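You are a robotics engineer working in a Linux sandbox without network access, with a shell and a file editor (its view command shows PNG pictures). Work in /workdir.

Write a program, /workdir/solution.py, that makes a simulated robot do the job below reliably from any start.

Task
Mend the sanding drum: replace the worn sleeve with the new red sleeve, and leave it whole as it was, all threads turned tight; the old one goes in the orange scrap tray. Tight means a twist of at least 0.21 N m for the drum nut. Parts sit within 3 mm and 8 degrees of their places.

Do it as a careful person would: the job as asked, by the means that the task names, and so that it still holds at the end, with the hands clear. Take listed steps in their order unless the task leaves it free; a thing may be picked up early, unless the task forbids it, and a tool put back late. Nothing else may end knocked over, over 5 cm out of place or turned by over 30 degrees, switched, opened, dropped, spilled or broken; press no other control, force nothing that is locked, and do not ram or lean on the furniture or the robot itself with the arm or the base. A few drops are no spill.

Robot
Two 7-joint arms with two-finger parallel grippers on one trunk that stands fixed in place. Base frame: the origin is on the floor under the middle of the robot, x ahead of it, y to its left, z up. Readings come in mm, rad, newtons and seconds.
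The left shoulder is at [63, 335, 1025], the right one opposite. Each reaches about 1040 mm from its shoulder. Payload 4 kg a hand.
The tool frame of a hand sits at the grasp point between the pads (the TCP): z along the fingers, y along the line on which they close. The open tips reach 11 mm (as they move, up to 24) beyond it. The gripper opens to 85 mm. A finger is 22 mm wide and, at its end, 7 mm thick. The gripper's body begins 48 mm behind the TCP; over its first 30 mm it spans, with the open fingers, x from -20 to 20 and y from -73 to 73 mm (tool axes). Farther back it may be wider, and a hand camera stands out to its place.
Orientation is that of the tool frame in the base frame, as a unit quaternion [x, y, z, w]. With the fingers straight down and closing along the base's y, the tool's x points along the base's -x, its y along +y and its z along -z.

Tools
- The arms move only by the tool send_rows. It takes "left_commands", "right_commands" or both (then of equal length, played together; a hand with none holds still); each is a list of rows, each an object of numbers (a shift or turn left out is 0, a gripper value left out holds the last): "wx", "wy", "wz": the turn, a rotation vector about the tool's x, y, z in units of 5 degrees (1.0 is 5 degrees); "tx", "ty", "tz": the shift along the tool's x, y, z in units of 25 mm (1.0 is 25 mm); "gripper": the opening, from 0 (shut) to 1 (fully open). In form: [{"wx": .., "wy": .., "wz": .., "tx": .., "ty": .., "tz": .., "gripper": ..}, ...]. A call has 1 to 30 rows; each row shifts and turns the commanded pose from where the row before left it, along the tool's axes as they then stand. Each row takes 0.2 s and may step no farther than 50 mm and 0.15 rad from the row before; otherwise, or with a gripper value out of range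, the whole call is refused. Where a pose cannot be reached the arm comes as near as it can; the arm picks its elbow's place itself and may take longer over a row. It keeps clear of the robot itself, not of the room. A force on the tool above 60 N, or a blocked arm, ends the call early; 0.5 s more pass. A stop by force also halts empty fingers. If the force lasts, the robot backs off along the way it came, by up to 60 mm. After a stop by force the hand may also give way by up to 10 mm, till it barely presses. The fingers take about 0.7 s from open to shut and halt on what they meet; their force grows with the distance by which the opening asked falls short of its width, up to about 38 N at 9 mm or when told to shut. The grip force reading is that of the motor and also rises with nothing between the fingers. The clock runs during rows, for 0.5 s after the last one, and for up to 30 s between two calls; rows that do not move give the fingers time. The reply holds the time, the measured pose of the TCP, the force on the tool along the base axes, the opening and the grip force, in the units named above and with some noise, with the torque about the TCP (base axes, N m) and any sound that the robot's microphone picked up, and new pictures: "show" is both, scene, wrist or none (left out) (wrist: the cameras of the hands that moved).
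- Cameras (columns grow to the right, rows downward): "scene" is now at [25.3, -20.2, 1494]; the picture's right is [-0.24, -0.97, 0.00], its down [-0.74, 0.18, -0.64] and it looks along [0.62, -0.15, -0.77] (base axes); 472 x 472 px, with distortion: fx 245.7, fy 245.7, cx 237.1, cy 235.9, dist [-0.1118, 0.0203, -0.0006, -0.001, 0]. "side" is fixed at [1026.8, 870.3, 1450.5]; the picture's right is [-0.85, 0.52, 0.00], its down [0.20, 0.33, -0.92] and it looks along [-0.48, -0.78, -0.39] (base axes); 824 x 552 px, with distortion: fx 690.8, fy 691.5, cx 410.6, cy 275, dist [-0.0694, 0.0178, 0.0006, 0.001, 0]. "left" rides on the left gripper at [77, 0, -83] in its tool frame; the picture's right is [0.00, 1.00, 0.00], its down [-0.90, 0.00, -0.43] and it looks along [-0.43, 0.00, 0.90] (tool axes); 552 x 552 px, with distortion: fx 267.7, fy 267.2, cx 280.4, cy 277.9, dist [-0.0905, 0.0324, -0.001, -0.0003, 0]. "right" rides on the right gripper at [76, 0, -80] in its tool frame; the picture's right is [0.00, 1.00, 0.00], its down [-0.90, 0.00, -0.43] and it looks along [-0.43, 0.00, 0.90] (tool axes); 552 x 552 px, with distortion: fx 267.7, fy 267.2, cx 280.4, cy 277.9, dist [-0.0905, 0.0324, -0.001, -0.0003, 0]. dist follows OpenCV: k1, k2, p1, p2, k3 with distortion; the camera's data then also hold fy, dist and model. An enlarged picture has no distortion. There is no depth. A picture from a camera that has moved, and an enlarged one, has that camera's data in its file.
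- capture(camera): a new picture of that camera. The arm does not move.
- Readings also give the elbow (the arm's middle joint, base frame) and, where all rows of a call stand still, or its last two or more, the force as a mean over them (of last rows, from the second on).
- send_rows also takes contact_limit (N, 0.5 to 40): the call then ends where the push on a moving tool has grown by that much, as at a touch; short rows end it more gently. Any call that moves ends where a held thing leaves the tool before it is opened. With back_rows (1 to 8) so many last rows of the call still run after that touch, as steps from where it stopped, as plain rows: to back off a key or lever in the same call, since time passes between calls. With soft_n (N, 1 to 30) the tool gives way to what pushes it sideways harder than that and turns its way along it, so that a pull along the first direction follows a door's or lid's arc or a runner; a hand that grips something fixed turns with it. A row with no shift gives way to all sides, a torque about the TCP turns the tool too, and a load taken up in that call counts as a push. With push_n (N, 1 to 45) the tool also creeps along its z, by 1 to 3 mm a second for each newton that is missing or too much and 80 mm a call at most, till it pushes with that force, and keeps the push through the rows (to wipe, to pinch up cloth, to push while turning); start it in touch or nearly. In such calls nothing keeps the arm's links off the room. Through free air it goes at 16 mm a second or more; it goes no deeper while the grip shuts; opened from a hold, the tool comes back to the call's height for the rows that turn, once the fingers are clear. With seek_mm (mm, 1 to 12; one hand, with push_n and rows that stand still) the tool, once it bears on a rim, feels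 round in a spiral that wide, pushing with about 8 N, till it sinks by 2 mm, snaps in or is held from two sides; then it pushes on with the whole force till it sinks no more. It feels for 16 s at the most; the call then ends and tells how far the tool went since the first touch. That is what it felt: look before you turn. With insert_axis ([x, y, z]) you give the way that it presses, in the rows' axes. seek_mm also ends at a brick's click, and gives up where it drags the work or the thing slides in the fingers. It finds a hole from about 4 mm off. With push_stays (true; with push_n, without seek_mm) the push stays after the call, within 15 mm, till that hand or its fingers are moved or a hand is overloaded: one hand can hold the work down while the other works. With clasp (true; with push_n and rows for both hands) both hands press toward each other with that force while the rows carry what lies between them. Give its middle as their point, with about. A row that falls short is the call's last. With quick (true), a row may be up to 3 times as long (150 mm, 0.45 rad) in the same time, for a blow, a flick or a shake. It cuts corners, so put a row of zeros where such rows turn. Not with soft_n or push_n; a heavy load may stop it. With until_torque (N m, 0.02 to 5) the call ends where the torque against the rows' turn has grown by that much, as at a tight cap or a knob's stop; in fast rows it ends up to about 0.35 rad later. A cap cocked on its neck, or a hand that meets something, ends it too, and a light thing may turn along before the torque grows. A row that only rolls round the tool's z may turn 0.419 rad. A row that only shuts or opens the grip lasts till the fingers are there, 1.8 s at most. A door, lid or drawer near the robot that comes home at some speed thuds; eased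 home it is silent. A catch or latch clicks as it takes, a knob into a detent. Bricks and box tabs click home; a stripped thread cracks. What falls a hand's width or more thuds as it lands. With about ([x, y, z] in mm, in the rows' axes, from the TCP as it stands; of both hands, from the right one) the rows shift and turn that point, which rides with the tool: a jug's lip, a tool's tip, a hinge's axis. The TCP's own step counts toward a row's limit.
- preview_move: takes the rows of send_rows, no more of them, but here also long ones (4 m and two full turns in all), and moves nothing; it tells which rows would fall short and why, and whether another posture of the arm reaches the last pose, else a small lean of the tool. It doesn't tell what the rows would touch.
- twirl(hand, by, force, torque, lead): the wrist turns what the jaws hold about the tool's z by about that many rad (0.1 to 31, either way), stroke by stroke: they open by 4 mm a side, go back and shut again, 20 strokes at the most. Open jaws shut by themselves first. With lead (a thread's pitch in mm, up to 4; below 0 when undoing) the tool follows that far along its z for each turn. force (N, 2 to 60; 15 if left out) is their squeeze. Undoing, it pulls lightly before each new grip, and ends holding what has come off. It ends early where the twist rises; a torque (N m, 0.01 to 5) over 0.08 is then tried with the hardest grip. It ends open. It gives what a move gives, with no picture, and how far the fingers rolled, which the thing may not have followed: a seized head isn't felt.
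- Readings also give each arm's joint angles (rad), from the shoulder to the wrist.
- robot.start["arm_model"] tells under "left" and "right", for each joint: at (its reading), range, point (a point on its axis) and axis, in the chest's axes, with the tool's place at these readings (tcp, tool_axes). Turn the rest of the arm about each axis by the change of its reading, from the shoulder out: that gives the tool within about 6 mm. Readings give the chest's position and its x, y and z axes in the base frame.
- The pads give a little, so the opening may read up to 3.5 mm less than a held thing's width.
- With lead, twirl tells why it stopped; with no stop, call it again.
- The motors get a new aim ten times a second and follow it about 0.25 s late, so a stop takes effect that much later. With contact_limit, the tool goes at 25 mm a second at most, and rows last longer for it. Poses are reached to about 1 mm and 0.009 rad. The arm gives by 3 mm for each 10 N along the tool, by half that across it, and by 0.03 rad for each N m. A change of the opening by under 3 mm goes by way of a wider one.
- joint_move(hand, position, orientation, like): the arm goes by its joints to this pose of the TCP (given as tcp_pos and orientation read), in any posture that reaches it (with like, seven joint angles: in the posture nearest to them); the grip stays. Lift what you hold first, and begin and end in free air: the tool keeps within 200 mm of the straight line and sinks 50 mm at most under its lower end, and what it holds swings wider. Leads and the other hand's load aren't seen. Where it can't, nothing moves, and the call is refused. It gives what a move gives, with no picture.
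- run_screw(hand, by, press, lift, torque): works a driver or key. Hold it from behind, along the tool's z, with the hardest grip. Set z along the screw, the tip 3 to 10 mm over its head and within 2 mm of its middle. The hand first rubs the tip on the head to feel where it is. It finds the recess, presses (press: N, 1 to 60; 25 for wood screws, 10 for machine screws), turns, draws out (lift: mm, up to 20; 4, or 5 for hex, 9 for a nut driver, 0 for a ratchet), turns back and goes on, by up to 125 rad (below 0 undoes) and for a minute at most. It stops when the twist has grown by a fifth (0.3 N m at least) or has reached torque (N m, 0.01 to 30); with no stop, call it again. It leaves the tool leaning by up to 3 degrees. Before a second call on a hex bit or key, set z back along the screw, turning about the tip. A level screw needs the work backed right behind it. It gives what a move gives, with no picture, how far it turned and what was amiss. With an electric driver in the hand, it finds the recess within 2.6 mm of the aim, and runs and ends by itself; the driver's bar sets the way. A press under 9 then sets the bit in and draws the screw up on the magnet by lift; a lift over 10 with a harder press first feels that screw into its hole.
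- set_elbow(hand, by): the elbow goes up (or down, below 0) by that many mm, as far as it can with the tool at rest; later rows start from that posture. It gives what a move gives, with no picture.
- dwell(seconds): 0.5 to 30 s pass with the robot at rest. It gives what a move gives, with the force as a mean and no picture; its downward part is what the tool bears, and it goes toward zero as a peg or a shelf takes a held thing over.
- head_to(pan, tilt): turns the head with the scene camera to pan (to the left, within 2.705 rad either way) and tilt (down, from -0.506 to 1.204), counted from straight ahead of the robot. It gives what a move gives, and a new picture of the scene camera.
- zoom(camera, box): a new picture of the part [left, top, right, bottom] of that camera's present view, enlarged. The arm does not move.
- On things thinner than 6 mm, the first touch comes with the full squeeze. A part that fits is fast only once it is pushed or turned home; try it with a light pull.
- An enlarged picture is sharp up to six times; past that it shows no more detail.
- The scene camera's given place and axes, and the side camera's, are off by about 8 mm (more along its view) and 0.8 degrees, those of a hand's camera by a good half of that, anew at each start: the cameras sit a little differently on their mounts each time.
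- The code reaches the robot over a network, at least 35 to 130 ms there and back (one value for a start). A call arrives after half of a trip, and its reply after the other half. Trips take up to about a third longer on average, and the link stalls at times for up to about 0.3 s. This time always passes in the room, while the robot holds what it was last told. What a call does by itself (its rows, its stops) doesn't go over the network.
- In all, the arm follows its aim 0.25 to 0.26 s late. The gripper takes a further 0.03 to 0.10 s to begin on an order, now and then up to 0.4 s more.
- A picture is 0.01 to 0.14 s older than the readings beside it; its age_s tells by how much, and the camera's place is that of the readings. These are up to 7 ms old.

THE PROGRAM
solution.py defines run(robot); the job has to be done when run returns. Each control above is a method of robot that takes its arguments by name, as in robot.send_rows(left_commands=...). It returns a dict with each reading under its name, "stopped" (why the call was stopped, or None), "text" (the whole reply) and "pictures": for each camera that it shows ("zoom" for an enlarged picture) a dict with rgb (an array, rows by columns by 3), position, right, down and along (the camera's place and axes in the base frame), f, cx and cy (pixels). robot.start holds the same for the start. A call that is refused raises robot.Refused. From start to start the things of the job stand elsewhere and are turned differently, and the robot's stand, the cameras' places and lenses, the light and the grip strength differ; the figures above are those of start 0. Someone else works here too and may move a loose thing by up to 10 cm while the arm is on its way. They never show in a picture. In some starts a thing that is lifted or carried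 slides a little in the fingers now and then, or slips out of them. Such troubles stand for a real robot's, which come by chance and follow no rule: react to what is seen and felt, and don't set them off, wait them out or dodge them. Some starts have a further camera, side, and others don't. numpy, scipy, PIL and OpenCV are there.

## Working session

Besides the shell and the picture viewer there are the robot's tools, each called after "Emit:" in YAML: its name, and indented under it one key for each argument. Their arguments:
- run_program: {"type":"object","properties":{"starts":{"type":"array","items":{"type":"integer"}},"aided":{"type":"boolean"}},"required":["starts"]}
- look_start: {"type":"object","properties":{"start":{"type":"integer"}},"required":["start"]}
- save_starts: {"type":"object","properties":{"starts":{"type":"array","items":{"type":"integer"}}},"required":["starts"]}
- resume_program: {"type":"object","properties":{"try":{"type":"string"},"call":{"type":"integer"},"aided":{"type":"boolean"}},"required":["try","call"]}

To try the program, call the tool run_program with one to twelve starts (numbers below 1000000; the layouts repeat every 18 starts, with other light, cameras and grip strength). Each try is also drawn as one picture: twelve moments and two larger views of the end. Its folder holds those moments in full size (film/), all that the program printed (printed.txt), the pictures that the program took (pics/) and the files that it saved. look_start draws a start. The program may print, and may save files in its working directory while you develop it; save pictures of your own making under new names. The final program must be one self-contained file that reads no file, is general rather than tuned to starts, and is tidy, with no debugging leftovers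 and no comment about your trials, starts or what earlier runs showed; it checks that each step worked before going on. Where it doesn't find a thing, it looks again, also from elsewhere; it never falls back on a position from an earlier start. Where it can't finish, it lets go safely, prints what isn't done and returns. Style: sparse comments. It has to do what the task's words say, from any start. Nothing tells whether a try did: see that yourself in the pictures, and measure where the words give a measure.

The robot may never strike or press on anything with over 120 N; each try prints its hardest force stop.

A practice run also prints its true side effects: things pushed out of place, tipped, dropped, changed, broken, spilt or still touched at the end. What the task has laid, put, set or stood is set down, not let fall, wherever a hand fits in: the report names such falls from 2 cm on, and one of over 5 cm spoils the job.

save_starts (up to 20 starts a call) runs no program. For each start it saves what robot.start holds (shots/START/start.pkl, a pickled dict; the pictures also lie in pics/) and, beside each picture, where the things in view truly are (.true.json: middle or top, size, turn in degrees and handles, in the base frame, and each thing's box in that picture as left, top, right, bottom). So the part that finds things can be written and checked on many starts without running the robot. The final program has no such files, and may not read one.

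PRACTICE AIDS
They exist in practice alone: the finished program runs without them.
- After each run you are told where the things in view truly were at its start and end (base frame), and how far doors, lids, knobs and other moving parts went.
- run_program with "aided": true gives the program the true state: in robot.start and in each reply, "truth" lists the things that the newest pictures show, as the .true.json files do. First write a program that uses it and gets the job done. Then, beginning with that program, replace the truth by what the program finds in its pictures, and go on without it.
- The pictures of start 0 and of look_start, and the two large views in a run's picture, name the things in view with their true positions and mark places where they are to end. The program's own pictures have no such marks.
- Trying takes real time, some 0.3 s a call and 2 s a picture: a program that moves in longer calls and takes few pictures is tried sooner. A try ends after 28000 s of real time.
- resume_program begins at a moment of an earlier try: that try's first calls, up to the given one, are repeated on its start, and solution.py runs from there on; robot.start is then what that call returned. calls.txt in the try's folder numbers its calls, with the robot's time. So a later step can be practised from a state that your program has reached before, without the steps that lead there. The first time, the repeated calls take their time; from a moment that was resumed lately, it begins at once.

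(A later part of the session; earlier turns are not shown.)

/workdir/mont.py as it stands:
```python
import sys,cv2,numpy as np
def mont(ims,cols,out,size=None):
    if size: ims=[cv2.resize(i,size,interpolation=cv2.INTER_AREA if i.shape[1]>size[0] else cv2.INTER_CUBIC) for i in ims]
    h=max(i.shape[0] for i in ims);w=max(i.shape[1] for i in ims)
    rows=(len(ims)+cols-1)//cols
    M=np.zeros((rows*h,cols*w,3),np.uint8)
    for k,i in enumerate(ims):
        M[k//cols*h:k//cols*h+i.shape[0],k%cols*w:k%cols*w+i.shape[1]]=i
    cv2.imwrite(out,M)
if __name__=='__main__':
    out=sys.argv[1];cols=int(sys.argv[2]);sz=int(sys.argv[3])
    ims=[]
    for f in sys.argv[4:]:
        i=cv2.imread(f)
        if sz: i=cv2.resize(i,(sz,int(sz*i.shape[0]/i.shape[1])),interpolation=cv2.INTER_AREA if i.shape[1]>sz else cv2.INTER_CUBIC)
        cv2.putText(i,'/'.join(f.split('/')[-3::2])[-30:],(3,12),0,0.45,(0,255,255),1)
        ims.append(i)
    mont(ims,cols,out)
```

Emit:
run_program:
  starts: [1,2,3,4,5,6,8,9,11,12]
  aided: true

```text
start 1: the program ran to its end; ended at 646 s after 372 calls; force stops 0; side effects: none; picture: runs/014_start1/film.png
truly, at the start (base frame, mm): new red sleeve middle [530.0, -97.0, 823.0], turned 168.0 degrees; blue parting ring middle [619.0, -46.0, 879.0], turned 135.0 degrees; yellow sleeve middle [619.0, -46.0, 896.0], turned 135.0 degrees; pressure plate middle [619.0, -46.0, 913.0], turned 135.0 degrees; drum nut middle [619.0, -46.0, 924.0], turned 135.0 degrees; worn sleeve middle [619.0, -46.0, 862.0], turned 135.0 degrees; scrap top [714.0, -141.0, 814.0], turned 135.0 degrees; drum arbor middle [619.0, -46.0, 870.0], turned 135.0 degrees; drum repair board middle [598.0, -67.0, 819.0], turned 135.0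 degrees; wooden mallet middle [799.0, 318.0, 829.0], turned -139.0 degrees
truly, at the end (base frame, mm): new red sleeve middle [618.0, -46.0, 862.0], turned 150.0 degrees; blue parting ring middle [618.0, -46.0, 879.0], turned 122.0 degrees; yellow sleeve middle [618.0, -46.0, 896.0], turned 121.0 degrees; pressure plate middle [618.0, -46.0, 912.0], turned 119.0 degrees; drum nut middle [618.0, -46.0, 923.0], turned 147.0 degrees; worn sleeve middle [711.0, -144.0, 827.0], turned 78.0 degrees; scrap top [712.0, -143.0, 814.0], turned 134.0 degrees; drum arbor middle [618.0, -46.0, 870.0], turned 128.0 degrees; drum repair board middle [597.0, -67.0, 819.0], turned 134.0 degrees; orange scrap tray middle [712.0, -143.0, 824.0], turned 134.0 degrees; hilt button middle [789.0, 60.0, 839.0], slid to -0.0 (shut 0.0, open 2.0); prop hilt middle [827.0, 26.0, 818.0], turned 138.0 degrees; paste wax tin lid middle [884.0, 120.0, 830.0], turned 135.0 degrees; paste wax tin middle [884.0, 120.0, 816.0], turned 135.0 degrees; wooden mallet middle [799.0, 318.0, 829.0], turned -139.0 degrees
truly, parts that move: hilt button slides from 0 (shut) to 2 (open) mm: -0 at the start, -0 to -0 on the way, -0 at the end
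Trying again: the red sleeve is not where it was.
Trying again: the red sleeve is not where it was.
Trying again: the red sleeve is not where it was.
Trying again: the red sleeve is not where it was.
Trying again: the drum does not look whole.
Stopped: the drum does not look whole.
The red sleeve is on, the nut is tight and the worn sleeve is in the tray.
calls 372 time 645.9

start 2: the program ran to its end; ended at 535 s after 376 calls; force stops 0; side effects: none; picture: runs/014_start2/film.png
truly, at the start (base frame, mm): new red sleeve middle [448.0, 172.0, 823.0], turned 109.0 degrees; blue parting ring middle [513.0, 60.0, 879.0], turned 135.0 degrees; yellow sleeve middle [513.0, 60.0, 896.0], turned 135.0 degrees; pressure plate middle [513.0, 60.0, 913.0], turned 135.0 degrees; drum nut middle [513.0, 60.0, 924.0], turned 135.0 degrees; worn sleeve middle [513.0, 60.0, 862.0], turned 135.0 degrees; scrap top [608.0, -35.0, 814.0], turned 135.0 degrees; drum arbor middle [513.0, 60.0, 870.0], turned 135.0 degrees; orange scrap tray middle [608.0, -35.0, 824.0], turned 135.0 degrees; drum repair board middle [491.0, 39.0, 819.0], turned 135.0 degrees; hilt button middle [683.0, 167.0, 839.0], slid to -0.0 (shut 0.0, open 2.0); wooden mallet middle [693.0, 424.0, 829.0], turned -139.0 degrees
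truly, at the end (base frame, mm): new red sleeve middle [512.0, 60.0, 862.0], turned 107.0 degrees; blue parting ring middle [512.0, 61.0, 879.0], turned 139.0 degrees; yellow sleeve middle [512.0, 60.0, 896.0], turned 139.0 degrees; pressure plate middle [512.0, 60.0, 913.0], turned -68.0 degrees; drum nut middle [552.0, -122.0, 817.0], turned -74.0 degrees; worn sleeve middle [610.0, -35.0, 827.0], turned 156.0 degrees; scrap top [608.0, -35.0, 814.0], turned 135.0 degrees; orange scrap tray middle [608.0, -35.0, 824.0], turned 135.0 degrees; drum arbor middle [513.0, 60.0, 870.0], turned 139.0 degrees; drum repair board middle [492.0, 39.0, 819.0], turned 135.0 degrees; hilt button middle [683.0, 167.0, 839.0], slid to -0.0 (shut 0.0, open 2.0); prop hilt middle [721.0, 132.0, 818.0], turned 138.0 degrees; wooden mallet middle [693.0, 424.0, 829.0], turned -139.0 degrees
truly, parts that move: hilt button slides from 0 (shut) to 2 (open) mm: -0 at the start, -0 to -0 on the way, -0 at the end
Trying again: the pressure plate left the fingers.
Trying again: the drum nut left the fingers.
Trying again: the drum nut is not where it was.
Trying again: the drum nut is not where it was.
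Stopped: the drum nut does not go onto the arbor as it is held.
Not done: the drum is not put together with the red sleeve; the nut is not tightened.
calls 376 time 535.0

start 3: the program ran to its end; ended at 8 s after 4 calls; force stops 0; side effects: none; picture: runs/014_start3/film.png
truly, at the start (base frame, mm): new red sleeve middle [449.0, -128.0, 823.0], turned 159.0 degrees; blue parting ring middle [548.0, -117.0, 879.0], turned 135.0 degrees; yellow sleeve middle [548.0, -117.0, 896.0], turned 135.0 degrees; pressure plate middle [548.0, -117.0, 913.0], turned 135.0 degrees; drum nut middle [548.0, -117.0, 924.0], turned 135.0 degrees; worn sleeve middle [548.0, -117.0, 862.0], turned 135.0 degrees; scrap top [643.0, -212.0, 814.0], turned 135.0 degrees; drum arbor middle [548.0, -117.0, 870.0], turned 135.0 degrees; wooden mallet middle [728.0, 247.0, 829.0], turned -139.0 degrees; drum repair board middle [527.0, -138.0, 819.0], turned 135.0 degrees; hilt button middle [718.0, -10.0, 839.0], slid to -0.0 (shut 0.0, open 2.0); prop hilt middle [756.0, -44.0, 818.0], turned 138.0 degrees; orange scrap tray middle [643.0, -212.0, 824.0], turned 135.0 degrees
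truly, at the end (base frame, mm): new red sleeve middle [449.0, -128.0, 823.0], turned 159.0 degrees; blue parting ring middle [548.0, -117.0, 879.0], turned 135.0 degrees; yellow sleeve middle [548.0, -117.0, 896.0], turned 135.0 degrees; pressure plate middle [548.0, -117.0, 913.0], turned 135.0 degrees; drum nut middle [548.0, -117.0, 924.0], turned 135.0 degrees; worn sleeve middle [548.0, -117.0, 862.0], turned 135.0 degrees; scrap top [643.0, -212.0, 814.0], turned 135.0 degrees; drum arbor middle [548.0, -117.0, 870.0], turned 135.0 degrees; drum repair board middle [527.0, -138.0, 819.0], turned 135.0 degrees; orange scrap tray middle [643.0, -212.0, 824.0], turned 135.0 degrees; hilt button middle [718.0, -10.0, 839.0], slid to -0.0 (shut 0.0, open 2.0); wooden mallet middle [728.0, 247.0, 829.0], turned -139.0 degrees; prop hilt middle [756.0, -44.0, 818.0], turned 138.0 degrees
truly, parts that move: hilt button slides from 0 (shut) to 2 (open) mm: -0 at the start, -0 to -0 on the way, -0 at the end
Trying again: a move ended early: fell short.
Trying again: a move ended early: fell short.
Stopped: a move ended early: fell short.
Not done: the worn sleeve is not in the tray; the drum is not put together with the red sleeve; the nut is not tightened.
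calls 4 time 7.9

start 4: the program ran to its end; ended at 668 s after 351 calls; force stops 0; side effects: none; picture: runs/014_start4/film.png
truly, at the start (base frame, mm): new red sleeve middle [554.0, 69.0, 823.0], turned 164.0 degrees; blue parting ring middle [654.0, -11.0, 879.0], turned 135.0 degrees; yellow sleeve middle [654.0, -11.0, 896.0], turned 135.0 degrees; pressure plate middle [654.0, -11.0, 913.0], turned 135.0 degrees; drum nut middle [654.0, -11.0, 924.0], turned 135.0 degrees; worn sleeve middle [654.0, -11.0, 862.0], turned 135.0 degrees; scrap top [750.0, -106.0, 814.0], turned 135.0 degrees; drum arbor middle [654.0, -11.0, 870.0], turned 135.0 degrees; drum repair board middle [633.0, -32.0, 819.0], turned 135.0 degrees
truly, at the end (base frame, mm): new red sleeve middle [655.0, -10.0, 862.0], turned 150.0 degrees; blue parting ring middle [654.0, -9.0, 879.0], turned 105.0 degrees; yellow sleeve middle [654.0, -10.0, 896.0], turned 116.0 degrees; pressure plate middle [653.0, -10.0, 912.0], turned 114.0 degrees; drum nut middle [654.0, -10.0, 923.0], turned 159.0 degrees; worn sleeve middle [748.0, -109.0, 827.0], turned 152.0 degrees; scrap top [746.0, -109.0, 814.0], turned 133.0 degrees; drum arbor middle [654.0, -10.0, 870.0], turned 127.0 degrees; drum repair board middle [633.0, -30.0, 819.0], turned 133.0 degrees; orange scrap tray middle [746.0, -109.0, 824.0], turned 133.0 degrees; hilt button middle [824.0, 96.0, 839.0], slid to -0.0 (shut 0.0, open 2.0); prop hilt middle [862.0, 62.0, 818.0], turned 138.0 degrees; paste wax tin lid middle [919.0, 156.0, 830.0], turned 135.0 degrees; paste wax tin middle [919.0, 156.0, 816.0], turned 135.0 degrees; wooden mallet middle [834.0, 354.0, 829.0], turned -139.0 degrees
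truly, parts that move: hilt button slides from 0 (shut) to 2 (open) mm: -0 at the start, -0 to -0 on the way, -0 at the end
Trying again: the parting ring left the fingers.
Trying again: the drum does not look whole.
Stopped: the drum does not look whole.
The red sleeve is on, the nut is tight and the worn sleeve is in the tray.
calls 351 time 668.3

start 5: the program ran to its end; ended at 386 s after 223 calls; force stops 0; side effects: none; picture: runs/014_start5/film.png
truly, at the start (base frame, mm): new red sleeve middle [370.0, 19.0, 823.0], turned -119.0 degrees; blue parting ring middle [513.0, -81.0, 879.0], turned 135.0 degrees; yellow sleeve middle [513.0, -81.0, 896.0], turned 135.0 degrees; pressure plate middle [513.0, -81.0, 913.0], turned 135.0 degrees; drum nut middle [513.0, -81.0, 924.0], turned 135.0 degrees; worn sleeve middle [513.0, -81.0, 862.0], turned 135.0 degrees; scrap top [608.0, -177.0, 814.0], turned 135.0 degrees; drum arbor middle [513.0, -81.0, 870.0], turned 135.0 degrees; wooden mallet middle [693.0, 283.0, 829.0], turned -139.0 degrees; hilt button middle [683.0, 25.0, 839.0], slid to -0.0 (shut 0.0, open 2.0); drum repair board middle [491.0, -103.0, 819.0], turned 135.0 degrees; orange scrap tray middle [608.0, -177.0, 824.0], turned 135.0 degrees; prop hilt middle [721.0, -9.0, 818.0], turned 138.0 degrees; paste wax tin lid middle [778.0, 85.0, 830.0], turned 135.0 degrees
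truly, at the end (base frame, mm): new red sleeve middle [370.0, 19.0, 823.0], turned -119.0 degrees; blue parting ring middle [390.0, -77.0, 814.0], turned 141.0 degrees; yellow sleeve middle [432.0, -131.0, 823.0], turned 170.0 degrees; pressure plate middle [540.0, -239.0, 814.0], turned 35.0 degrees; drum nut middle [481.0, -186.0, 817.0], turned -117.0 degrees; worn sleeve middle [327.0, -52.0, 823.0], turned -176.0 degrees; scrap top [608.0, -177.0, 814.0], turned 135.0 degrees; drum arbor middle [512.0, -81.0, 870.0], turned 140.0 degrees; drum repair board middle [491.0, -103.0, 819.0], turned 135.0 degrees; orange scrap tray middle [608.0, -177.0, 824.0], turned 135.0 degrees; wooden mallet middle [693.0, 283.0, 829.0], turned -139.0 degrees; hilt button middle [683.0, 25.0, 839.0], slid to -0.0 (shut 0.0, open 2.0)
truly, parts that move: hilt button slides from 0 (shut) to 2 (open) mm: -0 at the start, -0 to -0 on the way, -0 at the end
Trying again: the place for the worn sleeve is not free.
Trying again: the place for the worn sleeve is not free.
Trying again: the place for the worn sleeve is not free.
Trying again: the place for the worn sleeve is not free.
Trying again: the place for the worn sleeve is not free.
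Stopped: the place for the worn sleeve is not free.
Not done: the worn sleeve is not in the tray; the drum is not put together with the red sleeve; the nut is not tightened.
calls 223 time 385.8

start 6: the program ran to its end; ended at 619 s after 337 calls; force stops 0; side effects: none; picture: runs/014_start6/film.png
truly, at the start (base frame, mm): new red sleeve middle [441.0, -25.0, 823.0], turned -13.0 degrees; blue parting ring middle [548.0, -46.0, 879.0], turned 135.0 degrees; yellow sleeve middle [548.0, -46.0, 896.0], turned 135.0 degrees; pressure plate middle [548.0, -46.0, 913.0], turned 135.0 degrees; drum nut middle [548.0, -46.0, 924.0], turned 135.0 degrees; worn sleeve middle [548.0, -46.0, 862.0], turned 135.0 degrees; scrap top [643.0, -141.0, 814.0], turned 135.0 degrees; drum arbor middle [548.0, -46.0, 870.0], turned 135.0 degrees; drum repair board middle [527.0, -67.0, 819.0], turned 135.0 degrees; orange scrap tray middle [643.0, -141.0, 824.0], turned 135.0 degrees
truly, at the end (base frame, mm): new red sleeve middle [547.0, -46.0, 862.0], turned -24.0 degrees; blue parting ring middle [548.0, -46.0, 879.0], turned 125.0 degrees; yellow sleeve middle [547.0, -46.0, 896.0], turned 124.0 degrees; pressure plate middle [548.0, -46.0, 912.0], turned 121.0 degrees; drum nut middle [547.0, -46.0, 923.0], turned 146.0 degrees; worn sleeve middle [640.0, -145.0, 827.0], turned 167.0 degrees; scrap top [640.0, -144.0, 814.0], turned 134.0 degrees; drum arbor middle [547.0, -46.0, 870.0], turned 127.0 degrees; drum repair board middle [525.0, -66.0, 819.0], turned 133.0 degrees; orange scrap tray middle [640.0, -144.0, 824.0], turned 134.0 degrees; hilt button middle [718.0, 60.0, 839.0], slid to -0.0 (shut 0.0, open 2.0); prop hilt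 middle [756.0, 26.0, 818.0], turned 138.0 degrees; paste wax tin lid middle [813.0, 120.0, 830.0], turned 135.0 degrees; paste wax tin middle [813.0, 120.0, 816.0], turned 135.0 degrees; wooden mallet middle [728.0, 318.0, 829.0], turned -139.0 degrees
truly, parts that move: hilt button slides from 0 (shut) to 2 (open) mm: -0 at the start, -0 to -0 on the way, -0 at the end
Trying again: the drum does not look whole.
Stopped: the drum does not look whole.
The red sleeve is on, the nut is tight and the worn sleeve is in the tray.
calls 337 time 619.3

start 8: the program ran to its end; ended at 777 s after 445 calls; force stops 0; side effects: none; picture: runs/014_start8/film.png
truly, at the start (base frame, mm): new red sleeve middle [439.0, 21.0, 823.0], turned -18.0 degrees; blue parting ring middle [477.0, 95.0, 879.0], turned 135.0 degrees; yellow sleeve middle [477.0, 95.0, 896.0], turned 135.0 degrees; pressure plate middle [477.0, 95.0, 913.0], turned 135.0 degrees; drum nut middle [477.0, 95.0, 924.0], turned 135.0 degrees; worn sleeve middle [477.0, 95.0, 862.0], turned 135.0 degrees; scrap top [573.0, 0.0, 814.0], turned 135.0 degrees; drum arbor middle [477.0, 95.0, 870.0], turned 135.0 degrees; orange scrap tray middle [573.0, 0.0, 824.0], turned 135.0 degrees; drum repair board middle [456.0, 74.0, 819.0], turned 135.0 degrees; hilt button middle [648.0, 202.0, 839.0], slid to -0.0 (shut 0.0, open 2.0); wooden mallet middle [658.0, 460.0, 829.0], turned -139.0 degrees
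truly, at the end (base frame, mm): new red sleeve middle [479.0, 95.0, 862.0], turned -78.0 degrees; blue parting ring middle [478.0, 95.0, 879.0], turned 123.0 degrees; yellow sleeve middle [478.0, 95.0, 896.0], turned 115.0 degrees; pressure plate middle [478.0, 95.0, 912.0], turned 119.0 degrees; drum nut middle [478.0, 95.0, 923.0], turned 131.0 degrees; worn sleeve middle [568.0, -6.0, 827.0], turned 152.0 degrees; scrap top [568.0, -5.0, 814.0], turned 132.0 degrees; drum arbor middle [478.0, 95.0, 870.0], turned 126.0 degrees; drum repair board middle [455.0, 76.0, 819.0], turned 131.0 degrees; orange scrap tray middle [568.0, -5.0, 824.0], turned 132.0 degrees; hilt button middle [648.0, 202.0, 839.0], slid to -0.0 (shut 0.0, open 2.0); prop hilt middle [686.0, 168.0, 818.0], turned 138.0 degrees; paste wax tin lid middle [742.0, 262.0, 830.0], turned 135.0 degrees; paste wax tin middle [742.0, 262.0, 816.0], turned 135.0 degrees; wooden mallet middle [658.0, 460.0, 829.0], turned -139.0 degrees
truly, parts that move: hilt button slides from 0 (shut) to 2 (open) mm: -0 at the start, -0 to -0 on the way, -0 at the end
Trying again: the place for the drum nut is not free.
Trying again: the place for the drum nut is not free.
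Trying again: the place for the drum nut is not free.
Trying again: the pressure plate left the fingers.
Trying again: the drum nut does not go onto the arbor as it is held.
Trying again: the drum nut does not go onto the arbor as it is held.
Trying again: the drum does not look whole.
Stopped: the drum does not look whole.
The red sleeve is on, the nut is tight and the worn sleeve is in the tray.
calls 445 time 777.3

start 9: the program ran to its end; ended at 602 s after 336 calls; force stops 0; side effects: none; picture: runs/014_start9/film.png
truly, at the start (base frame, mm): new red sleeve middle [435.0, 1.0, 823.0], turned -4.0 degrees; blue parting ring middle [583.0, -81.0, 879.0], turned 135.0 degrees; yellow sleeve middle [583.0, -81.0, 896.0], turned 135.0 degrees; pressure plate middle [583.0, -81.0, 913.0], turned 135.0 degrees; drum nut middle [583.0, -81.0, 924.0], turned 135.0 degrees; worn sleeve middle [583.0, -81.0, 862.0], turned 135.0 degrees; scrap top [679.0, -177.0, 814.0], turned 135.0 degrees; drum arbor middle [583.0, -81.0, 870.0], turned 135.0 degrees; drum repair board middle [562.0, -103.0, 819.0], turned 135.0 degrees
truly, at the end (base frame, mm): new red sleeve middle [583.0, -81.0, 862.0], turned -17.0 degrees; blue parting ring middle [583.0, -81.0, 879.0], turned 125.0 degrees; yellow sleeve middle [583.0, -81.0, 896.0], turned 123.0 degrees; pressure plate middle [583.0, -81.0, 912.0], turned 122.0 degrees; drum nut middle [583.0, -81.0, 923.0], turned 153.0 degrees; worn sleeve middle [679.0, -177.0, 827.0], turned 170.0 degrees; scrap top [678.0, -177.0, 814.0], turned 135.0 degrees; drum arbor middle [583.0, -81.0, 870.0], turned 128.0 degrees; drum repair board middle [562.0, -102.0, 819.0], turned 135.0 degrees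; orange scrap tray middle [678.0, -177.0, 824.0], turned 135.0 degrees; hilt button middle [754.0, 25.0, 839.0], slid to -0.0 (shut 0.0, open 2.0); prop hilt middle [792.0, -9.0, 818.0], turned 138.0 degrees; paste wax tin lid middle [849.0, 85.0, 830.0], turned 135.0 degrees; paste wax tin middle [849.0, 85.0, 816.0], turned 135.0 degrees; wooden mallet middle [764.0, 283.0, 829.0], turned -139.0 degrees
truly, parts that move: hilt button slides from 0 (shut) to 2 (open) mm: -0 at the start, -0 to -0 on the way, -0 at the end
Trying again: the red sleeve is not where it was.
Trying again: the drum does not look whole.
Stopped: the drum does not look whole.
The red sleeve is on, the nut is tight and the worn sleeve is in the tray.
calls 336 time 602.0

start 11: the program ran to its end; ended at 601 s after 332 calls; force stops 0; side effects: none; picture: runs/014_start11/film.png
truly, at the start (base frame, mm): new red sleeve middle [360.0, 128.0, 823.0], turned -23.0 degrees; blue parting ring middle [405.0, -20.0, 879.0], turned 90.0 degrees; yellow sleeve middle [405.0, -20.0, 896.0], turned 90.0 degrees; pressure plate middle [405.0, -20.0, 913.0], turned 90.0 degrees; drum nut middle [405.0, -20.0, 924.0], turned 90.0 degrees; worn sleeve middle [405.0, -20.0, 862.0], turned 90.0 degrees; scrap top [405.0, -155.0, 814.0], turned 90.0 degrees; drum arbor middle [405.0, -20.0, 870.0], turned 90.0 degrees; drum repair board middle [375.0, -20.0, 819.0], turned 90.0 degrees; orange scrap tray middle [405.0, -155.0, 824.0], turned 90.0 degrees; hilt button middle [601.0, -65.0, 839.0], slid to -0.0 (shut 0.0, open 2.0); wooden mallet middle [790.0, 110.0, 829.0], turned 176.0 degrees; prop hilt middle [603.0, -116.0, 818.0], turned 93.0 degrees; paste wax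 tin lid middle [710.0, -90.0, 830.0], turned 90.0 degrees
truly, at the end (base frame, mm): new red sleeve middle [405.0, -19.0, 862.0], turned -37.0 degrees; blue parting ring middle [405.0, -19.0, 879.0], turned 79.0 degrees; yellow sleeve middle [405.0, -20.0, 896.0], turned 78.0 degrees; pressure plate middle [405.0, -20.0, 912.0], turned 76.0 degrees; drum nut middle [405.0, -20.0, 923.0], turned 92.0 degrees; worn sleeve middle [402.0, -157.0, 827.0], turned 79.0 degrees; scrap top [403.0, -155.0, 814.0], turned 89.0 degrees; drum arbor middle [405.0, -20.0, 870.0], turned 83.0 degrees; drum repair board middle [375.0, -20.0, 819.0], turned 89.0 degrees; orange scrap tray middle [403.0, -155.0, 824.0], turned 89.0 degrees; hilt button middle [601.0, -65.0, 839.0], slid to -0.0 (shut 0.0, open 2.0); prop hilt middle [603.0, -116.0, 818.0], turned 93.0 degrees; paste wax tin lid middle [710.0, -90.0, 830.0], turned 90.0 degrees; paste wax tin middle [710.0, -90.0, 816.0], turned 90.0 degrees; wooden mallet middle [790.0, 110.0, 829.0], turned 176.0 degrees
truly, parts that move: hilt button slides from 0 (shut) to 2 (open) mm: -0 at the start, -0 to -0 on the way, -0 at the end; screw case catch turns from 0 (shut) to 80 (open) degrees: -0 at the start, -0 to -0 on the way, -0 at the end
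Trying again: the drum does not look whole.
Stopped: the drum does not look whole.
The red sleeve is on, the nut is tight and the worn sleeve is in the tray.
calls 332 time 601.3

start 12: the program ran to its end; ended at 599 s after 334 calls; force stops 0; side effects: none; picture: runs/014_start12/film.png
truly, at the start (base frame, mm): new red sleeve middle [485.0, 4.0, 823.0], turned 57.0 degrees; blue parting ring middle [513.0, -81.0, 879.0], turned 135.0 degrees; yellow sleeve middle [513.0, -81.0, 896.0], turned 135.0 degrees; pressure plate middle [513.0, -81.0, 913.0], turned 135.0 degrees; drum nut middle [513.0, -81.0, 924.0], turned 135.0 degrees; worn sleeve middle [513.0, -81.0, 862.0], turned 135.0 degrees; scrap top [608.0, -177.0, 814.0], turned 135.0 degrees; drum arbor middle [513.0, -81.0, 870.0], turned 135.0 degrees; drum repair board middle [491.0, -103.0, 819.0], turned 135.0 degrees; orange scrap tray middle [608.0, -177.0, 824.0], turned 135.0 degrees; wooden mallet middle [693.0, 283.0, 829.0], turned -139.0 degrees
truly, at the end (base frame, mm): new red sleeve middle [512.0, -83.0, 862.0], turned 61.0 degrees; blue parting ring middle [511.0, -82.0, 879.0], turned 126.0 degrees; yellow sleeve middle [511.0, -82.0, 896.0], turned 123.0 degrees; pressure plate middle [512.0, -83.0, 912.0], turned -74.0 degrees; drum nut middle [512.0, -83.0, 923.0], turned 141.0 degrees; worn sleeve middle [607.0, -179.0, 827.0], turned 165.0 degrees; scrap top [605.0, -179.0, 814.0], turned 134.0 degrees; drum arbor middle [512.0, -82.0, 870.0], turned 128.0 degrees; drum repair board middle [489.0, -103.0, 819.0], turned 134.0 degrees; orange scrap tray middle [605.0, -179.0, 824.0], turned 134.0 degrees; hilt button middle [683.0, 25.0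, 839.0], slid to -0.0 (shut 0.0, open 2.0); prop hilt middle [721.0, -9.0, 818.0], turned 138.0 degrees; paste wax tin lid middle [778.0, 85.0, 830.0], turned 135.0 degrees; paste wax tin middle [778.0, 85.0, 816.0], turned 135.0 degrees; wooden mallet middle [693.0, 283.0, 829.0], turned -139.0 degrees
truly, parts that move: hilt button slides from 0 (shut) to 2 (open) mm: -0 at the start, -0 to -0 on the way, -0 at the end
Trying again: the drum does not look whole.
Stopped: the drum does not look whole.
The red sleeve is on, the nut is tight and the worn sleeve is in the tray.
calls 334 time 598.6
```

```bash
cd /workdir; for s in 1 4 6 8 9 11 12; do echo "== $s"; grep -E "twirl|inspect" runs/014_start$s/log.txt | grep ">>" | cut -c1-150;  grep -E ">> stroke stop" runs/014_start$s/log.txt | cut -c1-160; grep -m1 -o "w29.[0-9] g[0-9.]*" runs/014_start$s/log.txt; done; cat runs/014_start3/log.txt | cut -c1-250; grep -m3 -n "" runs/014_start3/calls.txt | cut -c1-300
```

```text
== 1
[358 619s] >> twirl 0.357 the twist at the wrist rose to the torque asked for 3.700
[362 635s] >> twirl 0.304 the twist at the wrist rose to the torque asked for 0.035
[367 640s] >> inspect [ -0.07   0.18 120.6 ] 0.996 [np.float64(0.0), np.float64(1.0), np.float64(0.0)]
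[371 643s] >> inspect [  0.09  -0.06 120.63] 0.996 [np.float64(0.0), np.float64(0.6296296296296297), np.float64(0.0)]
[354 581s] >> stroke stopped in row 12 (right hand): the torque grew by the amoun 0.000 [-0.5 -0.4  0.8] [ 0.06 -0.05 -0.03]
w29.2 g36.6
== 4
[337 638s] >> twirl 0.357 the twist at the wrist rose to the torque asked for 3.089
[341 656s] >> twirl 0.304 the twist at the wrist rose to the torque asked for 0.401
[346 662s] >> inspect [  0.14  -0.11 121.46] 0.963 [np.float64(0.0), np.float64(0.6666666666666666), np.float64(0.84)]
[350 665s] >> inspect [ -0.03  -0.07 121.46] 0.973 [np.float64(0.0), np.float64(0.7777777777777778), np.float64(0.84)]
[333 602s] >> stroke stopped in row 11 (right hand): the torque grew by the amoun 0.000 [-0.9  0.4  1.3] [-0.06  0.04 -0.01]
w29.9 g33.8
== 6
[323 591s] >> twirl 0.357 the twist at the wrist rose to the torque asked for 3.421
[327 607s] >> twirl 0.304 the twist at the wrist rose to the torque asked for 0.192
[332 613s] >> inspect [  1.23  -0.52 117.23] 0.864 [np.float64(0.0), np.float64(0.0), np.float64(0.8)]
[336 616s] >> inspect [  0.82  -0.46 117.53] 0.867 [np.float64(0.0), np.float64(0.25925925925925924), np.float64(0.84)]
[319 555s] >> stroke stopped in row 13 (right hand): the torque grew by the amoun 0.000 [-0.3 -0.9  0.2] [-0.07  0.   -0.03]
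w29.5 g36.6
== 8
[432 748s] >> twirl 0.357 the twist at the wrist rose to the torque asked for 3.683
[435 765s] >> twirl 0.304 the twist at the wrist rose to the torque asked for 0.349
[440 771s] >> inspect [  0.04   0.06 120.23] 0.928 [np.float64(0.0), np.float64(1.0), np.float64(0.88)]
[444 774s] >> inspect [  0.1    0.06 120.26] 0.949 [np.float64(0.0), np.float64(1.0), np.float64(0.88)]
[428 712s] >> stroke stopped in row 12 (right hand): the torque grew by the amoun 0.000 [ 0.   0.6 -1.4] [-0.06 -0.02 -0.01]
w29.8 g44.4
== 9
[323 575s] >> twirl 0.357 the twist at the wrist rose to the torque asked for 3.072
[326 592s] >> twirl 0.304 the twist at the wrist rose to the torque asked for 0.401
[331 596s] >> inspect [  0.8   -0.61 118.3 ] 0.991 [np.float64(0.12), np.float64(0.07407407407407407), np.float64(0.92)]
[335 599s] >> inspect [  0.81  -0.63 118.19] 0.986 [np.float64(0.04), np.float64(0.07407407407407407), np.float64(0.92)]
[319 540s] >> stroke stopped in row 12 (right hand): the torque grew by the amoun 0.000 [0.3 0.1 0.8] [-0.02 -0.03  0.03]
w29.9 g35.5
== 11
[318 575s] >> twirl 0.357 the twist at the wrist rose to the torque asked for 3.438
[322 590s] >> twirl 0.304 the twist at the wrist rose to the torque asked for 0.035
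[327 595s] >> inspect [  0.02   0.09 121.42] 0.960 [np.float64(0.0), np.float64(0.5555555555555556), np.float64(0.76)]
[331 598s] >> inspect [  0.05   0.03 121.62] 0.971 [np.float64(0.28), np.float64(0.4074074074074074), np.float64(0.8)]
[314 538s] >> stroke stopped in row 13 (right hand): the torque grew by the amoun 0.000 [1.  1.2 1. ] [ 0.05 -0.04  0.  ]
w29.6 g41.5
== 12
[320 572s] >> twirl 0.357 None 3.997
[324 588s] >> twirl 0.304 the twist at the wrist rose to the torque asked for 0.192
[329 593s] >> inspect [  0.22  -0.22 120.1 ] 0.954 [np.float64(0.0), np.float64(1.0), np.float64(0.48)]
[333 596s] >> inspect [  0.33  -0.31 119.86] 0.938 [np.float64(0.0), np.float64(1.0), np.float64(0.56)]
[317 534s] >> stroke stopped in row 12 (right hand): the torque grew by the amoun 0.000 [-0.1 -1.5 -0.5] [-0.02  0.05 -0.01]
w29.6 g39.8
[1 4s] send_rows 0r  [404.0, -363.3, 1164.7] F[0.5, -1.1, -0.1] M[0.01, -0.01, 0.01] w85.2 g0.0 q7 -2.763  
[2 6s] send_rows 11r  [485.7, -97.6, 1163.3] F[-0.3, -0.3, -0.1] M[0.06, 0.01, 0.0] w85.2 g0.1 q7 -3.065  
[2 6s] >> TROUBLE a move ended early: fell short
[3 7s] send_rows 3r  [486.2, -95.6, 1162.9] F[0.4, 0.2, 0.3] M[0.03, 0.03, 0.0] w85.2 g0.0 q7 -3.07  
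[3 7s] >> TROUBLE a move ended early: fell short
[4 8s] send_rows 3r  [487.5, -91.7, 1161.9] F[-0.4, -0.1, -0.2] M[-0.04, 0.0, 0.02] w85.2 g0.0 q7 -3.067  
[4 8s] >> TROUBLE a move ended early: fell short
1:1 3.9 s send_rows
2:2 6.4 s send_rows
3:3 7.2 s send_rows
```

```bash
cd /workdir && for s in 1 9; do echo "== $s"; grep -E "sight red|found|TROUBLE|new red" runs/014_start$s/log.txt | sed 's/.*|new red/   |new red/' | cut -c1-130 | head -42; done
```

```text
== 1
   |new red sleeve [530.0, -97.0, 823.0] t0 y168.0 |blue parting ring [619.0, -46.0, 879.0] t0 y135.0 |yellow sleeve [619.0, -46.0
[36 71s] >> sight red sleeve [529.71 -98.04 824.97] 0.699 -1.000 False
[37 71s] >> sight red sleeve [529.12 -96.7  835.97] 0.926 0.437 True
[177 316s] >> sight red sleeve [529.38 -96.46 835.97] 0.997 0.470 True
   |new red sleeve [478.0, -24.0, 823.0] t0 y165.0
[179 318s] >> sight red sleeve [ 528.56 -101.12  835.97] 0.201 0.141 False
[179 318s] >> TROUBLE the red sleeve is not where it was
[183 324s] >> sight red sleeve [618.   -44.52 874.97] 0.485 0.328 False
[184 324s] >> sight red sleeve [609.44 -42.67 933.97] 0.487 0.040 False
[187 326s] >> sight red sleeve [477.82 -22.35 824.97] 0.742 0.222 True
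[187 326s] >> found red sleeve [477.82 -22.35 824.97]
[189 329s] >> sight red sleeve [479.99 -24.28 824.97] 0.674 -0.922 False
[189 329s] >> TROUBLE the red sleeve is not where it was
[192 333s] >> sight red sleeve [617.73 -44.85 874.97] 0.457 0.246 False
[193 333s] >> sight red sleeve [609.42 -43.1  933.97] 0.487 0.128 False
[196 336s] >> sight red sleeve [477.92 -22.79 824.97] 0.728 0.153 True
[196 336s] >> found red sleeve [477.92 -22.79 824.97]
[198 338s] >> sight red sleeve [479.58 -24.45 824.97] 0.671 0.491 False
[198 338s] >> TROUBLE the red sleeve is not where it was
[201 342s] >> sight red sleeve [617.36 -44.43 874.97] 0.522 0.240 False
[202 342s] >> sight red sleeve [604.89 -38.75 933.97] 0.439 -1.008 False
[205 345s] >> sight red sleeve [477.89 -22.72 824.97] 0.744 -0.179 True
[205 345s] >> found red sleeve [477.89 -22.72 824.97]
[207 348s] >> sight red sleeve [479.64 -24.52 824.97] 0.648 -1.316 False
[207 348s] >> TROUBLE the red sleeve is not where it was
[210 351s] >> sight red sleeve [617.55 -44.92 874.97] 0.505 0.186 False
[211 351s] >> sight red sleeve [603.06 -40.85 933.97] 0.415 -0.095 False
[214 354s] >> sight red sleeve [477.14 -23.71 824.97] 0.605 -4.561 False
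[215 354s] >> sight red sleeve [477.43 -22.89 835.97] 0.978 0.330 True
[215 354s] >> found red sleeve [477.43 -22.89 835.97]
[217 357s] >> sight red sleeve [477.87 -23.25 835.97] 0.992 0.523 True
[219 359s] >> sight red sleeve [477.74 -23.79 835.97] 0.991 0.168 True
   |new red sleeve [649.0, -65.0, 956.0] t0 y165.0
   |new red sleeve [649.0, -66.0, 957.0] t0 y165.0
   |new red sleeve [618.0, -47.0, 862.0] t0 y165.0
   |new red sleeve [618.0, -46.0, 862.0] t0 y150.0 |blue parting ring [618.0, -46.0, 879.0] t0 y122.0 |yellow sleeve [618.0, -46.0
[367 640s] >> TROUBLE the drum does not look whole
[371 643s] >> TROUBLE the drum does not look whole
== 9
   |new red sleeve [435.0, 1.0, 823.0] t0 y-4.0 |blue parting ring [583.0, -81.0, 879.0] t0 y135.0 |yellow sleeve [583.0, -81.0, 8
[36 72s] >> sight red sleeve [434.72   3.16 825.06] 0.705 -0.035 True
[174 310s] >> sight red sleeve [436.77  -0.57 825.06] 0.727 1.230 True
[176 312s] >> sight red sleeve [438.6   -1.05 825.06] 0.651 2.797 False
[176 312s] >> TROUBLE the red sleeve is not where it was
[180 317s] >> sight red sleeve [582.65 -79.82 875.06] 0.524 0.196 False
[181 317s] >> sight red sleeve [568.92 -73.27 934.06] 0.500 0.133 False
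[184 320s] >> sight red sleeve [435.04   3.94 825.06] 0.677 0.183 False
[185 320s] >> sight red sleeve [434.77   1.08 836.06] 0.988 -0.636 True
[185 320s] >> found red sleeve [434.77   1.08 836.06]
[187 323s] >> sight red sleeve [434.39   0.9  836.06] 0.970 -0.315 True
[189 325s] >> sight red sleeve [434.54   0.78 836.06] 0.881 -0.412 True
   |new red sleeve [616.0, -101.0, 958.0] t0 y-4.0 |wood screw [1011.0, -5.0, 805.0] t87 y-132.0
   |new red sleeve [616.0, -100.0, 958.0] t0 y-4.0
   |new red sleeve [583.0, -81.0, 862.0] t0 y-4.0 |drum arbor [583.0, -81.0, 870.0] t0 y140.0
   |new red sleeve [583.0, -81.0, 862.0] t0 y-17.0 |blue parting ring [583.0, -81.0, 879.0] t0 y125.0 |yellow sleeve [583.0, -81.0
[331 596s] >> TROUBLE the drum does not look whole
[335 599s] >> TROUBLE the drum does not look whole
```

```bash
cd /workdir && sed -n '/grip worn/,$p' runs/014_start5/log.txt | head -42 | cut -c1-210 | sed 's/stopped in row/STOP/;s/send_rows//'; echo; grep -E "in hand|reference|slid|set down|TROUBLE|grip [a-z]|seated|found" runs/014_start8/log.txt | grep -v regrip | cut -c1-120
```

```text
[161 286s] >> grip worn sleeve [-0.42  0.14  0.73] 50.5 [ 1.  -0.6 -0.1]
[162 286s] zoom  |worn sleeve [512.0, -82.0, 862.0] t0 y140.0
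[162 286s] >> reference [ 0.56 -0.08 -0.24] [  1.04  -0.06 -57.29] 0.715
[163 290s]  16r {'contact_limit': 6} [512.3, -80.9, 947.2] F[-0.1, -0.1, 0.1] M[-0.01, -0.01, 0.01] w50.5 g33.6 q7 1.553  
[164 291s]  2r  [511.0, -81.7, 981.3] F[-0.2, 0.0, 0.9] M[-0.04, -0.03, 0.0] w50.0 g33.1 q7 1.574  
[165 294s]  10r  [630.6, -190.4, 981.7] F[-0.1, -0.1, 0.3] M[-0.03, -0.03, -0.04] w50.0 g32.8 q7 1.943  
[166 294s] capture  |worn sleeve [631.0, -190.0, 964.0] t0 y139.0 |drum arbor [512.0, -81.0, 870.0] t0 y140.0
[166 294s] >> tray 0.972 [array([ 608.71, -177.59,  838.06]), np.float64(0.7853981633974483)]
[167 296s]  5r  [606.9, -177.0, 981.7] F[-0.2, 0.2, -0.6] M[-0.03, 0.01, -0.02] w50.0 g33.6 q7 2.346  
[168 296s] zoom  |worn sleeve [607.0, -177.0, 964.0] t0 y169.0
[168 296s] >> in hand [-1.68  0.43  1.07] 0.691 [3.26 1.01 0.1 ] 0.826
[168 296s] >> slid
[169 298s]  5r  [606.6, -177.2, 890.2] F[1.0, 0.7, -0.2] M[0.0, -0.02, 0.02] w50.0 g33.8 q7 2.323  
[170 300s]  7r {'contact_limit': 4} [606.4, -177.9, 859.1] F[-0.7, 0.2, -0.9] M[0.0, -0.01, -0.03] w50.0 g32.9 q7 2.306  
[171 304s]  12r {'contact_limit': 3} [606.9, -177.1, 847.7] F[0.0, 0.6, 0.3] M[0.02, 0.01, -0.02] w50.0 g33.4 q7 2.3  
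[171 304s] >> TROUBLE the place for the worn sleeve is not free
[172 305s]  7r  [607.6, -177.1, 982.8] F[-0.9, -0.5, -0.6] M[0.0, 0.0, 0.02] w50.0 g33.4 q7 2.363  
[173 307s]  3r  [639.0, -177.3, 982.6] F[-0.3, -0.2, 0.3] M[-0.02, -0.01, 0.02] w50.0 g33.1 q7 2.442  
[174 307s] capture  |worn sleeve [639.0, -177.0, 965.0] t0 y169.0 |steel dish [955.0, 7.0, 807.0] t0 y135.0
[174 307s] >> tray 0.974 [array([ 608.71, -177.59,  838.06]), np.float64(0.7853981633974483)]
[175 308s]  3r  [609.1, -177.8, 982.2] F[-0.2, -0.1, -0.3] M[-0.03, 0.0, -0.01] w50.0 g33.1 q7 2.361  
[176 308s] zoom  |worn sleeve [609.0, -178.0, 964.0] t0 y169.0
[176 308s] >> in hand [ 0.02  0.26 -0.22] 0.293 [-0.23  1.43  0.03] 0.811
[177 311s]  5r  [605.3, -178.0, 890.4] F[0.1, 0.4, 0.8] M[0.02, 0.0, 0.0] w50.0 g33.7 q7 2.328  
[178 313s]  7r {'contact_limit': 4} [607.0, -178.2, 858.4] F[-0.1, 0.4, 0.3] M[0.0, 0.01, -0.03] w50.0 g32.9 q7 2.306  
[179 316s]  12r {'contact_limit': 3} [607.9, -177.4, 847.1] F[-0.6, 0.8, -0.3] M[0.02, -0.02, 0.03] w50.0 g33.4 q7 2.3  
[179 316s] >> TROUBLE the place for the worn sleeve is not free
[180 318s]  7r  [609.0, -177.5, 981.9] F[-0.6, -0.4, -0.4] M[0.0, 0.01, 0.03] w50.0 g33.5 q7 2.361  
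[181 319s]  3r  [638.9, -177.9, 981.0] F[0.1, -0.6, -0.6] M[-0.01, -0.01, 0.02] w50.0 g33.3 q7 2.436  
[182 319s] capture  |worn sleeve [639.0, -178.0, 969.0] t0 y169.0
[182 319s] >> tray 0.973 [array([ 608.71, -177.59,  838.06]), np.float64(0.7853981633974483)]
[183 321s]  3r  [609.8, -178.4, 981.9] F[-0.2, -0.2, 0.1] M[-0.02, 0.01, 0.01] w50.0 g33.9 q7 2.358  
[184 321s] zoom  |worn sleeve [610.0, -178.0, 971.0] t0 y169.0
[184 321s] >> in hand [-6.33 -0.56  6.01] 1.262 [ 1.06 -1.21  0.07] 0.740
[184 321s] >> slid
[185 323s]  5r  [601.0, -177.3, 896.2] F[0.1, 0.2, -0.3] M[0.0, -0.01, -0.01] w50.0 g33.7 q7 2.318  
[186 325s]  7r {'contact_limit': 4} [601.3, -177.5, 865.5] F[-0.1, 0.1, 0.8] M[0.02, 0.02, -0.03] w50.0 g33.1 q7 2.293  
[187 328s]  12r {'contact_limit': 3} [602.9, -177.0, 854.2] F[0.2, 0.0, 0.4] M[-0.04, 0.02, 0.0] w50.0 g33.5 q7 2.29  
[187 328s] >> TROUBLE the place for the worn sleeve is not free
[188 330s]  7r  [601.6, -177.3, 982.5] F[0.0, -0.6, -0.9] M[-0.01, 0.01, 0.03] w50.0 g32.3 q7 2.342  
[189 331s]  3r  [639.2, -177.7, 983.1] F[0.5, 0.4, 0.1] M[-0.03, 0.01, 0.0] w50.0 g32.3 q7 2.436  
[190 331s] capture  |worn sleeve [639.0, -178.0, 978.0] t1 y169.0

[46 85s] >> grip drum nut [-0.14  0.05 -0.07] 29.8 [-0.4 -0.8 -0.1]
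[79 178s] >> reference [ 0.91 -0.11 -2.1 ] [ -1.08  -0.39 -57.28] 0.987
[83 186s] >> in hand [-2.71  0.09  3.34] 0.084 [2.31 0.49 0.04] 0.988
[83 186s] >> slid
[86 194s] >> TROUBLE the place for the drum nut is not free
[91 203s] >> in hand [ 0.65 -0.19 -1.14] 0.260 [-0.77 -0.48  0.01] 0.986
[94 210s] >> TROUBLE the place for the drum nut is not free
[99 218s] >> in hand [ 0.27 -0.19 -0.63] 0.256 [-0.59 -0.12  0.  ] 0.971
[102 226s] >> TROUBLE the place for the drum nut is not free
[107 233s] >> in hand [ 0.85 -0.16  1.3 ] 1.481 [-1.28  0.09  0.02] 0.987
[107 233s] >> slid
[110 240s] >> set down drum nut [-0.8   0.46 -2.04]
[122 254s] >> grip pressure plate [0.25 0.06 0.22] 52.0 [-0.4  0.3  0.2]
[123 254s] >> reference [ 1.17 -0.14 -0.7 ] [  0.12   0.08 -57.29] 0.950
[127 260s] >> in hand [ 0.22  0.01 -0.4 ] 0.072 [-0.26 -0.32  0.  ] 0.924
[130 268s] >> set down pressure plate [0.47 1.05 0.  ]
[142 281s] >> grip yellow sleeve [ 0.48 -0.36  0.53] 50.6 [ 0.1  0.  -0.1]
[143 281s] >> reference [ 0.45 -0.09 -0.36] [  0.39  -0.07 -57.3 ] 0.922
[147 288s] >> in hand [ 0.25 -0.02 -0.44] 0.081 [0.08 0.2  0.  ] 0.874
[150 295s] >> set down yellow sleeve [-0.19  1.06 -0.  ]
[162 308s] >> grip parting ring [-0.47  0.3   0.11] 53.8 [ 0.1 -0.1  0.3]
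[163 308s] >> reference [ 2.44 -0.12 -2.34] [ -2.08   0.18 -57.26] 0.742
[167 315s] >> in hand [-2.37 -0.02  3.37] 0.224 [ 2.98 -0.45  0.08] 0.953
[167 315s] >> slid
[170 323s] >> set down parting ring [ 1.72  0.6  -2.7 ]
[180 336s] >> grip worn sleeve [-0.36  0.04 -0.27] 50.6 [-0.3 -0.1 -0.4]
[181 336s] >> reference [ 1.37  0.16 -1.73] [ -1.56  -1.21 -57.26] 0.705
[187 346s] >> in hand [-1.24 -0.29  1.52] 0.309 [2.03 1.09 0.04] 0.911
[190 353s] >> set down worn sleeve [ 0.1  -0.67 -0.2 ]
[202 366s] >> grip red sleeve [ 1.1  -0.15  1.23] 50.9 [-0.1 -1.1 -0.7]
[203 366s] >> reference [-0.33 -0.04  0.67] [  0.24   0.16 -57.29] 0.831
[208 373s] >> in hand [ 0.33 -0.02 -0.75] 0.212 [0.16 0.25 0.  ] 0.926
[214 386s] >> seated red sleeve [-0.59  0.63 -0.1 ] [ 1.   0.4 -0.6]
[224 397s] >> grip parting ring [-1.1  -0.65  0.81] 54.2 [-0.1  0.8  0. ]
[225 397s] >> reference [-0.72 -0.1   0.46] [  1.54  -0.69 -57.27] 0.965
[230 404s] >> in hand [ 0.46  0.01 -0.63] 0.027 [-0.77  0.39  0.01] 0.936
[236 416s] >> seated parting ring [-0.26 -0.31 -1.1 ] [0.3 0.3 2.7]
[245 426s] >> grip yellow sleeve [-0.25  0.82  0.33] 50.9 [-0.1 -0.5  1.4]
[246 426s] >> reference [ 0.21 -0.15 -0.75] [  0.61  -0.25 -57.29] 0.873
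[251 433s] >> in hand [ 0.02 -0.02 -0.03] 0.021 [-0.07  0.05 -0.  ] 0.858
[257 444s] >> seated yellow sleeve [-0.24  0.21 -0.4 ] [ 0.7 -0.3  0.1]
[266 455s] >> grip pressure plate [-0.84 -0.16  0.22] 52.0 [-0.1  0.2  0. ]
[267 455s] >> reference [ 0.86 -0.18 -1.42] [  0.14  -0.3  -57.29] 0.951
[269 459s] >> TROUBLE the pressure plate left the fingers
[276 465s] >> found pressure plate [300.   154.12 817.86]
[283 474s] >> grip pressure plate [-0.28 -0.31  0.32] 51.9 [ 0.9  0.  -0.1]
[284 474s] >> reference [ 0.88 -0.13 -1.15] [ -0.05   0.01 -57.29] 0.942
[289 481s] >> in hand [-0.23 -0.07  0.37] 0.086 [0.   0.17 0.  ] 0.918
[295 491s] >> seated pressure plate [-0.19  0.86  0.2 ] [0.3 0.5 0.1]
[304 501s] >> grip drum nut [-0.21  0.13 -0.77] 29.3 [-0.6  0.  -0.4]
[305 501s] >> reference [-1.27 -0.36  1.5 ] [  1.87  -1.86 -57.23] 0.976
[310 507s] >> in hand [ 3.92  0.24 -4.91] 0.317 [-3.87  1.75  0.17] 0.985
[310 507s] >> slid
[314 513s] >> in hand [-1.08  0.05  1.35] 0.023 [ 1.12  0.44 -0.05] 0.959
[317 519s] >> set down drum nut [-0.12  0.45  5.58]
[320 522s] >> TROUBLE the drum nut does not go onto the arbor as it is held
[328 530s] >> grip drum nut [-0.3  -0.24  0.33] 30.0 [ 0.5 -0.2  0.4]
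[329 530s] >> reference [-0.45 -0.08 -0.04] [ -1.38  -0.29 -57.28] 0.985
[334 537s] >> in hand [ 2.87 -0.06 -3.21] 0.259 [-0.54 -1.05  0.01] 0.975
[334 537s] >> slid
[338 543s] >> seated drum nut [-0.42  0.58  8.11] [ 0.  -0.4  0.5]
[339 544s] >> seated drum nut [-0.52  0.88  7.41] [-0.1  0.1 -1.6]
[341 548s] >> seated drum nut [-0.52  0.08  3.01] [-0.8 -0.7 -0.5]
[345 554s] >> seated drum nut [ 0.63 -0.11  3.21] [-0.6  0.2  0.2]
[347 557s] >> seated drum nut [0.33 0.09 3.01] [ 1.  -0.2  1.3]
[348 558s] >> seated drum nut [ 0.23 -0.01  3.01] [-0.1 -0.2  0.2]
[352 564s] >> seated drum nut [0.63 0.57 8.11] [-0.1  0.8  0.5]
[353 566s] >> seated drum nut [0.23 0.27 8.11] [-0.1 -0.5  1.1]
[354 568s] >> seated drum nut [0.23 0.77 8.11] [0.7 0.6 1.1]
[359 574s] >> seated drum nut [-0.22  0.2   2.91] [0.3 0.4 0.6]
[360 575s] >> seated drum nut [-0.12  0.3   2.91] [-1.  -1.1  0.5]
[361 577s] >> seated drum nut [-0.12  0.2   2.91] [ 0.4 -0.3  0.2]
[365 582s] >> seated drum nut [-0.12 -0.25  8.21] [ 1.1 -0.5  0.6]
[366 583s] >> seated drum nut [ 0.08 -0.15  8.11] [-0.2 -1.5  0.2]
[367 585s] >> seated drum nut [0.38 0.25 8.11] [ 0.4 -0.3  1.2]
[372 590s] >> in hand [-0.72  0.03  0.93] 0.019 [1.05 0.45 0.01] 0.973
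[375 597s] >> set down drum nut [-0.52  0.58  3.31]
[378 599s] >> TROUBLE the drum nut does not go onto the arbor as it is held
[386 608s] >> grip drum nut [-0.12  0.13 -0.07] 30.0 [0.  0.6 1.7]
[387 608s] >> reference [ 0.35 -0.06 -0.9 ] [  0.65  -0.25 -57.29] 0.998
[392 613s] >> in hand [ 1.46 -0.04 -1.91] 0.042 [-1.81 -0.22  0.02] 0.952
[397 622s] >> seated drum nut [ 0.01  0.09 -0.1 ] [ 0.4  0.  -0.4]
[440 771s] >> TROUBLE the drum does not look whole
[444 774s] >> TROUBLE the drum does not look whole
```

```bash
cd /workdir && python mont.py v/a.png 4 380 runs/014_start5/f0{162,168,176,184,192,200,208}.jpg runs/014_start1/f0367.jpg 2>&1 | tail -1; ls runs/014_start5/f0{19,20,21}*.jpg; grep -E "in hand|zoom  \||set down" runs/014_start5/log.txt | tail -14 | cut -c1-130
```

```text
AttributeError: 'NoneType' object has no attribute 'shape'
runs/014_start5/f0192.jpg
runs/014_start5/f0200.jpg
runs/014_start5/f0208.jpg
runs/014_start5/f0216.jpg
[168 296s] zoom  |worn sleeve [607.0, -177.0, 964.0] t0 y169.0
[168 296s] >> in hand [-1.68  0.43  1.07] 0.691 [3.26 1.01 0.1 ] 0.826
[176 308s] zoom  |worn sleeve [609.0, -178.0, 964.0] t0 y169.0
[176 308s] >> in hand [ 0.02  0.26 -0.22] 0.293 [-0.23  1.43  0.03] 0.811
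[184 321s] zoom  |worn sleeve [610.0, -178.0, 971.0] t0 y169.0
[184 321s] >> in hand [-6.33 -0.56  6.01] 1.262 [ 1.06 -1.21  0.07] 0.740
[192 333s] zoom  |worn sleeve [611.0, -177.0, 976.0] t1 y169.0
[192 333s] >> in hand [-5.78  1.32  1.29] 3.711 [-1.74  1.47 -0.03] 0.715
[200 346s] zoom  |worn sleeve [610.0, -177.0, 977.0] t1 y169.0
[200 346s] >> in hand [-0.24 -0.32  0.23] 0.330 [-1.93  0.26 -0.08] 0.735
[208 358s] zoom  |worn sleeve [611.0, -178.0, 977.0] t1 y169.0
[208 358s] >> in hand [-0.57 -0.15  0.63] 0.182 [-1.89 -0.38 -0.08] 0.737
[216 372s] zoom  |worn sleeve [339.0, -47.0, 978.0] t1 y-176.0
[216 372s] >> in hand [-0.31 -0.13  0.3 ] 0.153 [-1.81  0.14 -0.07] 0.748
```

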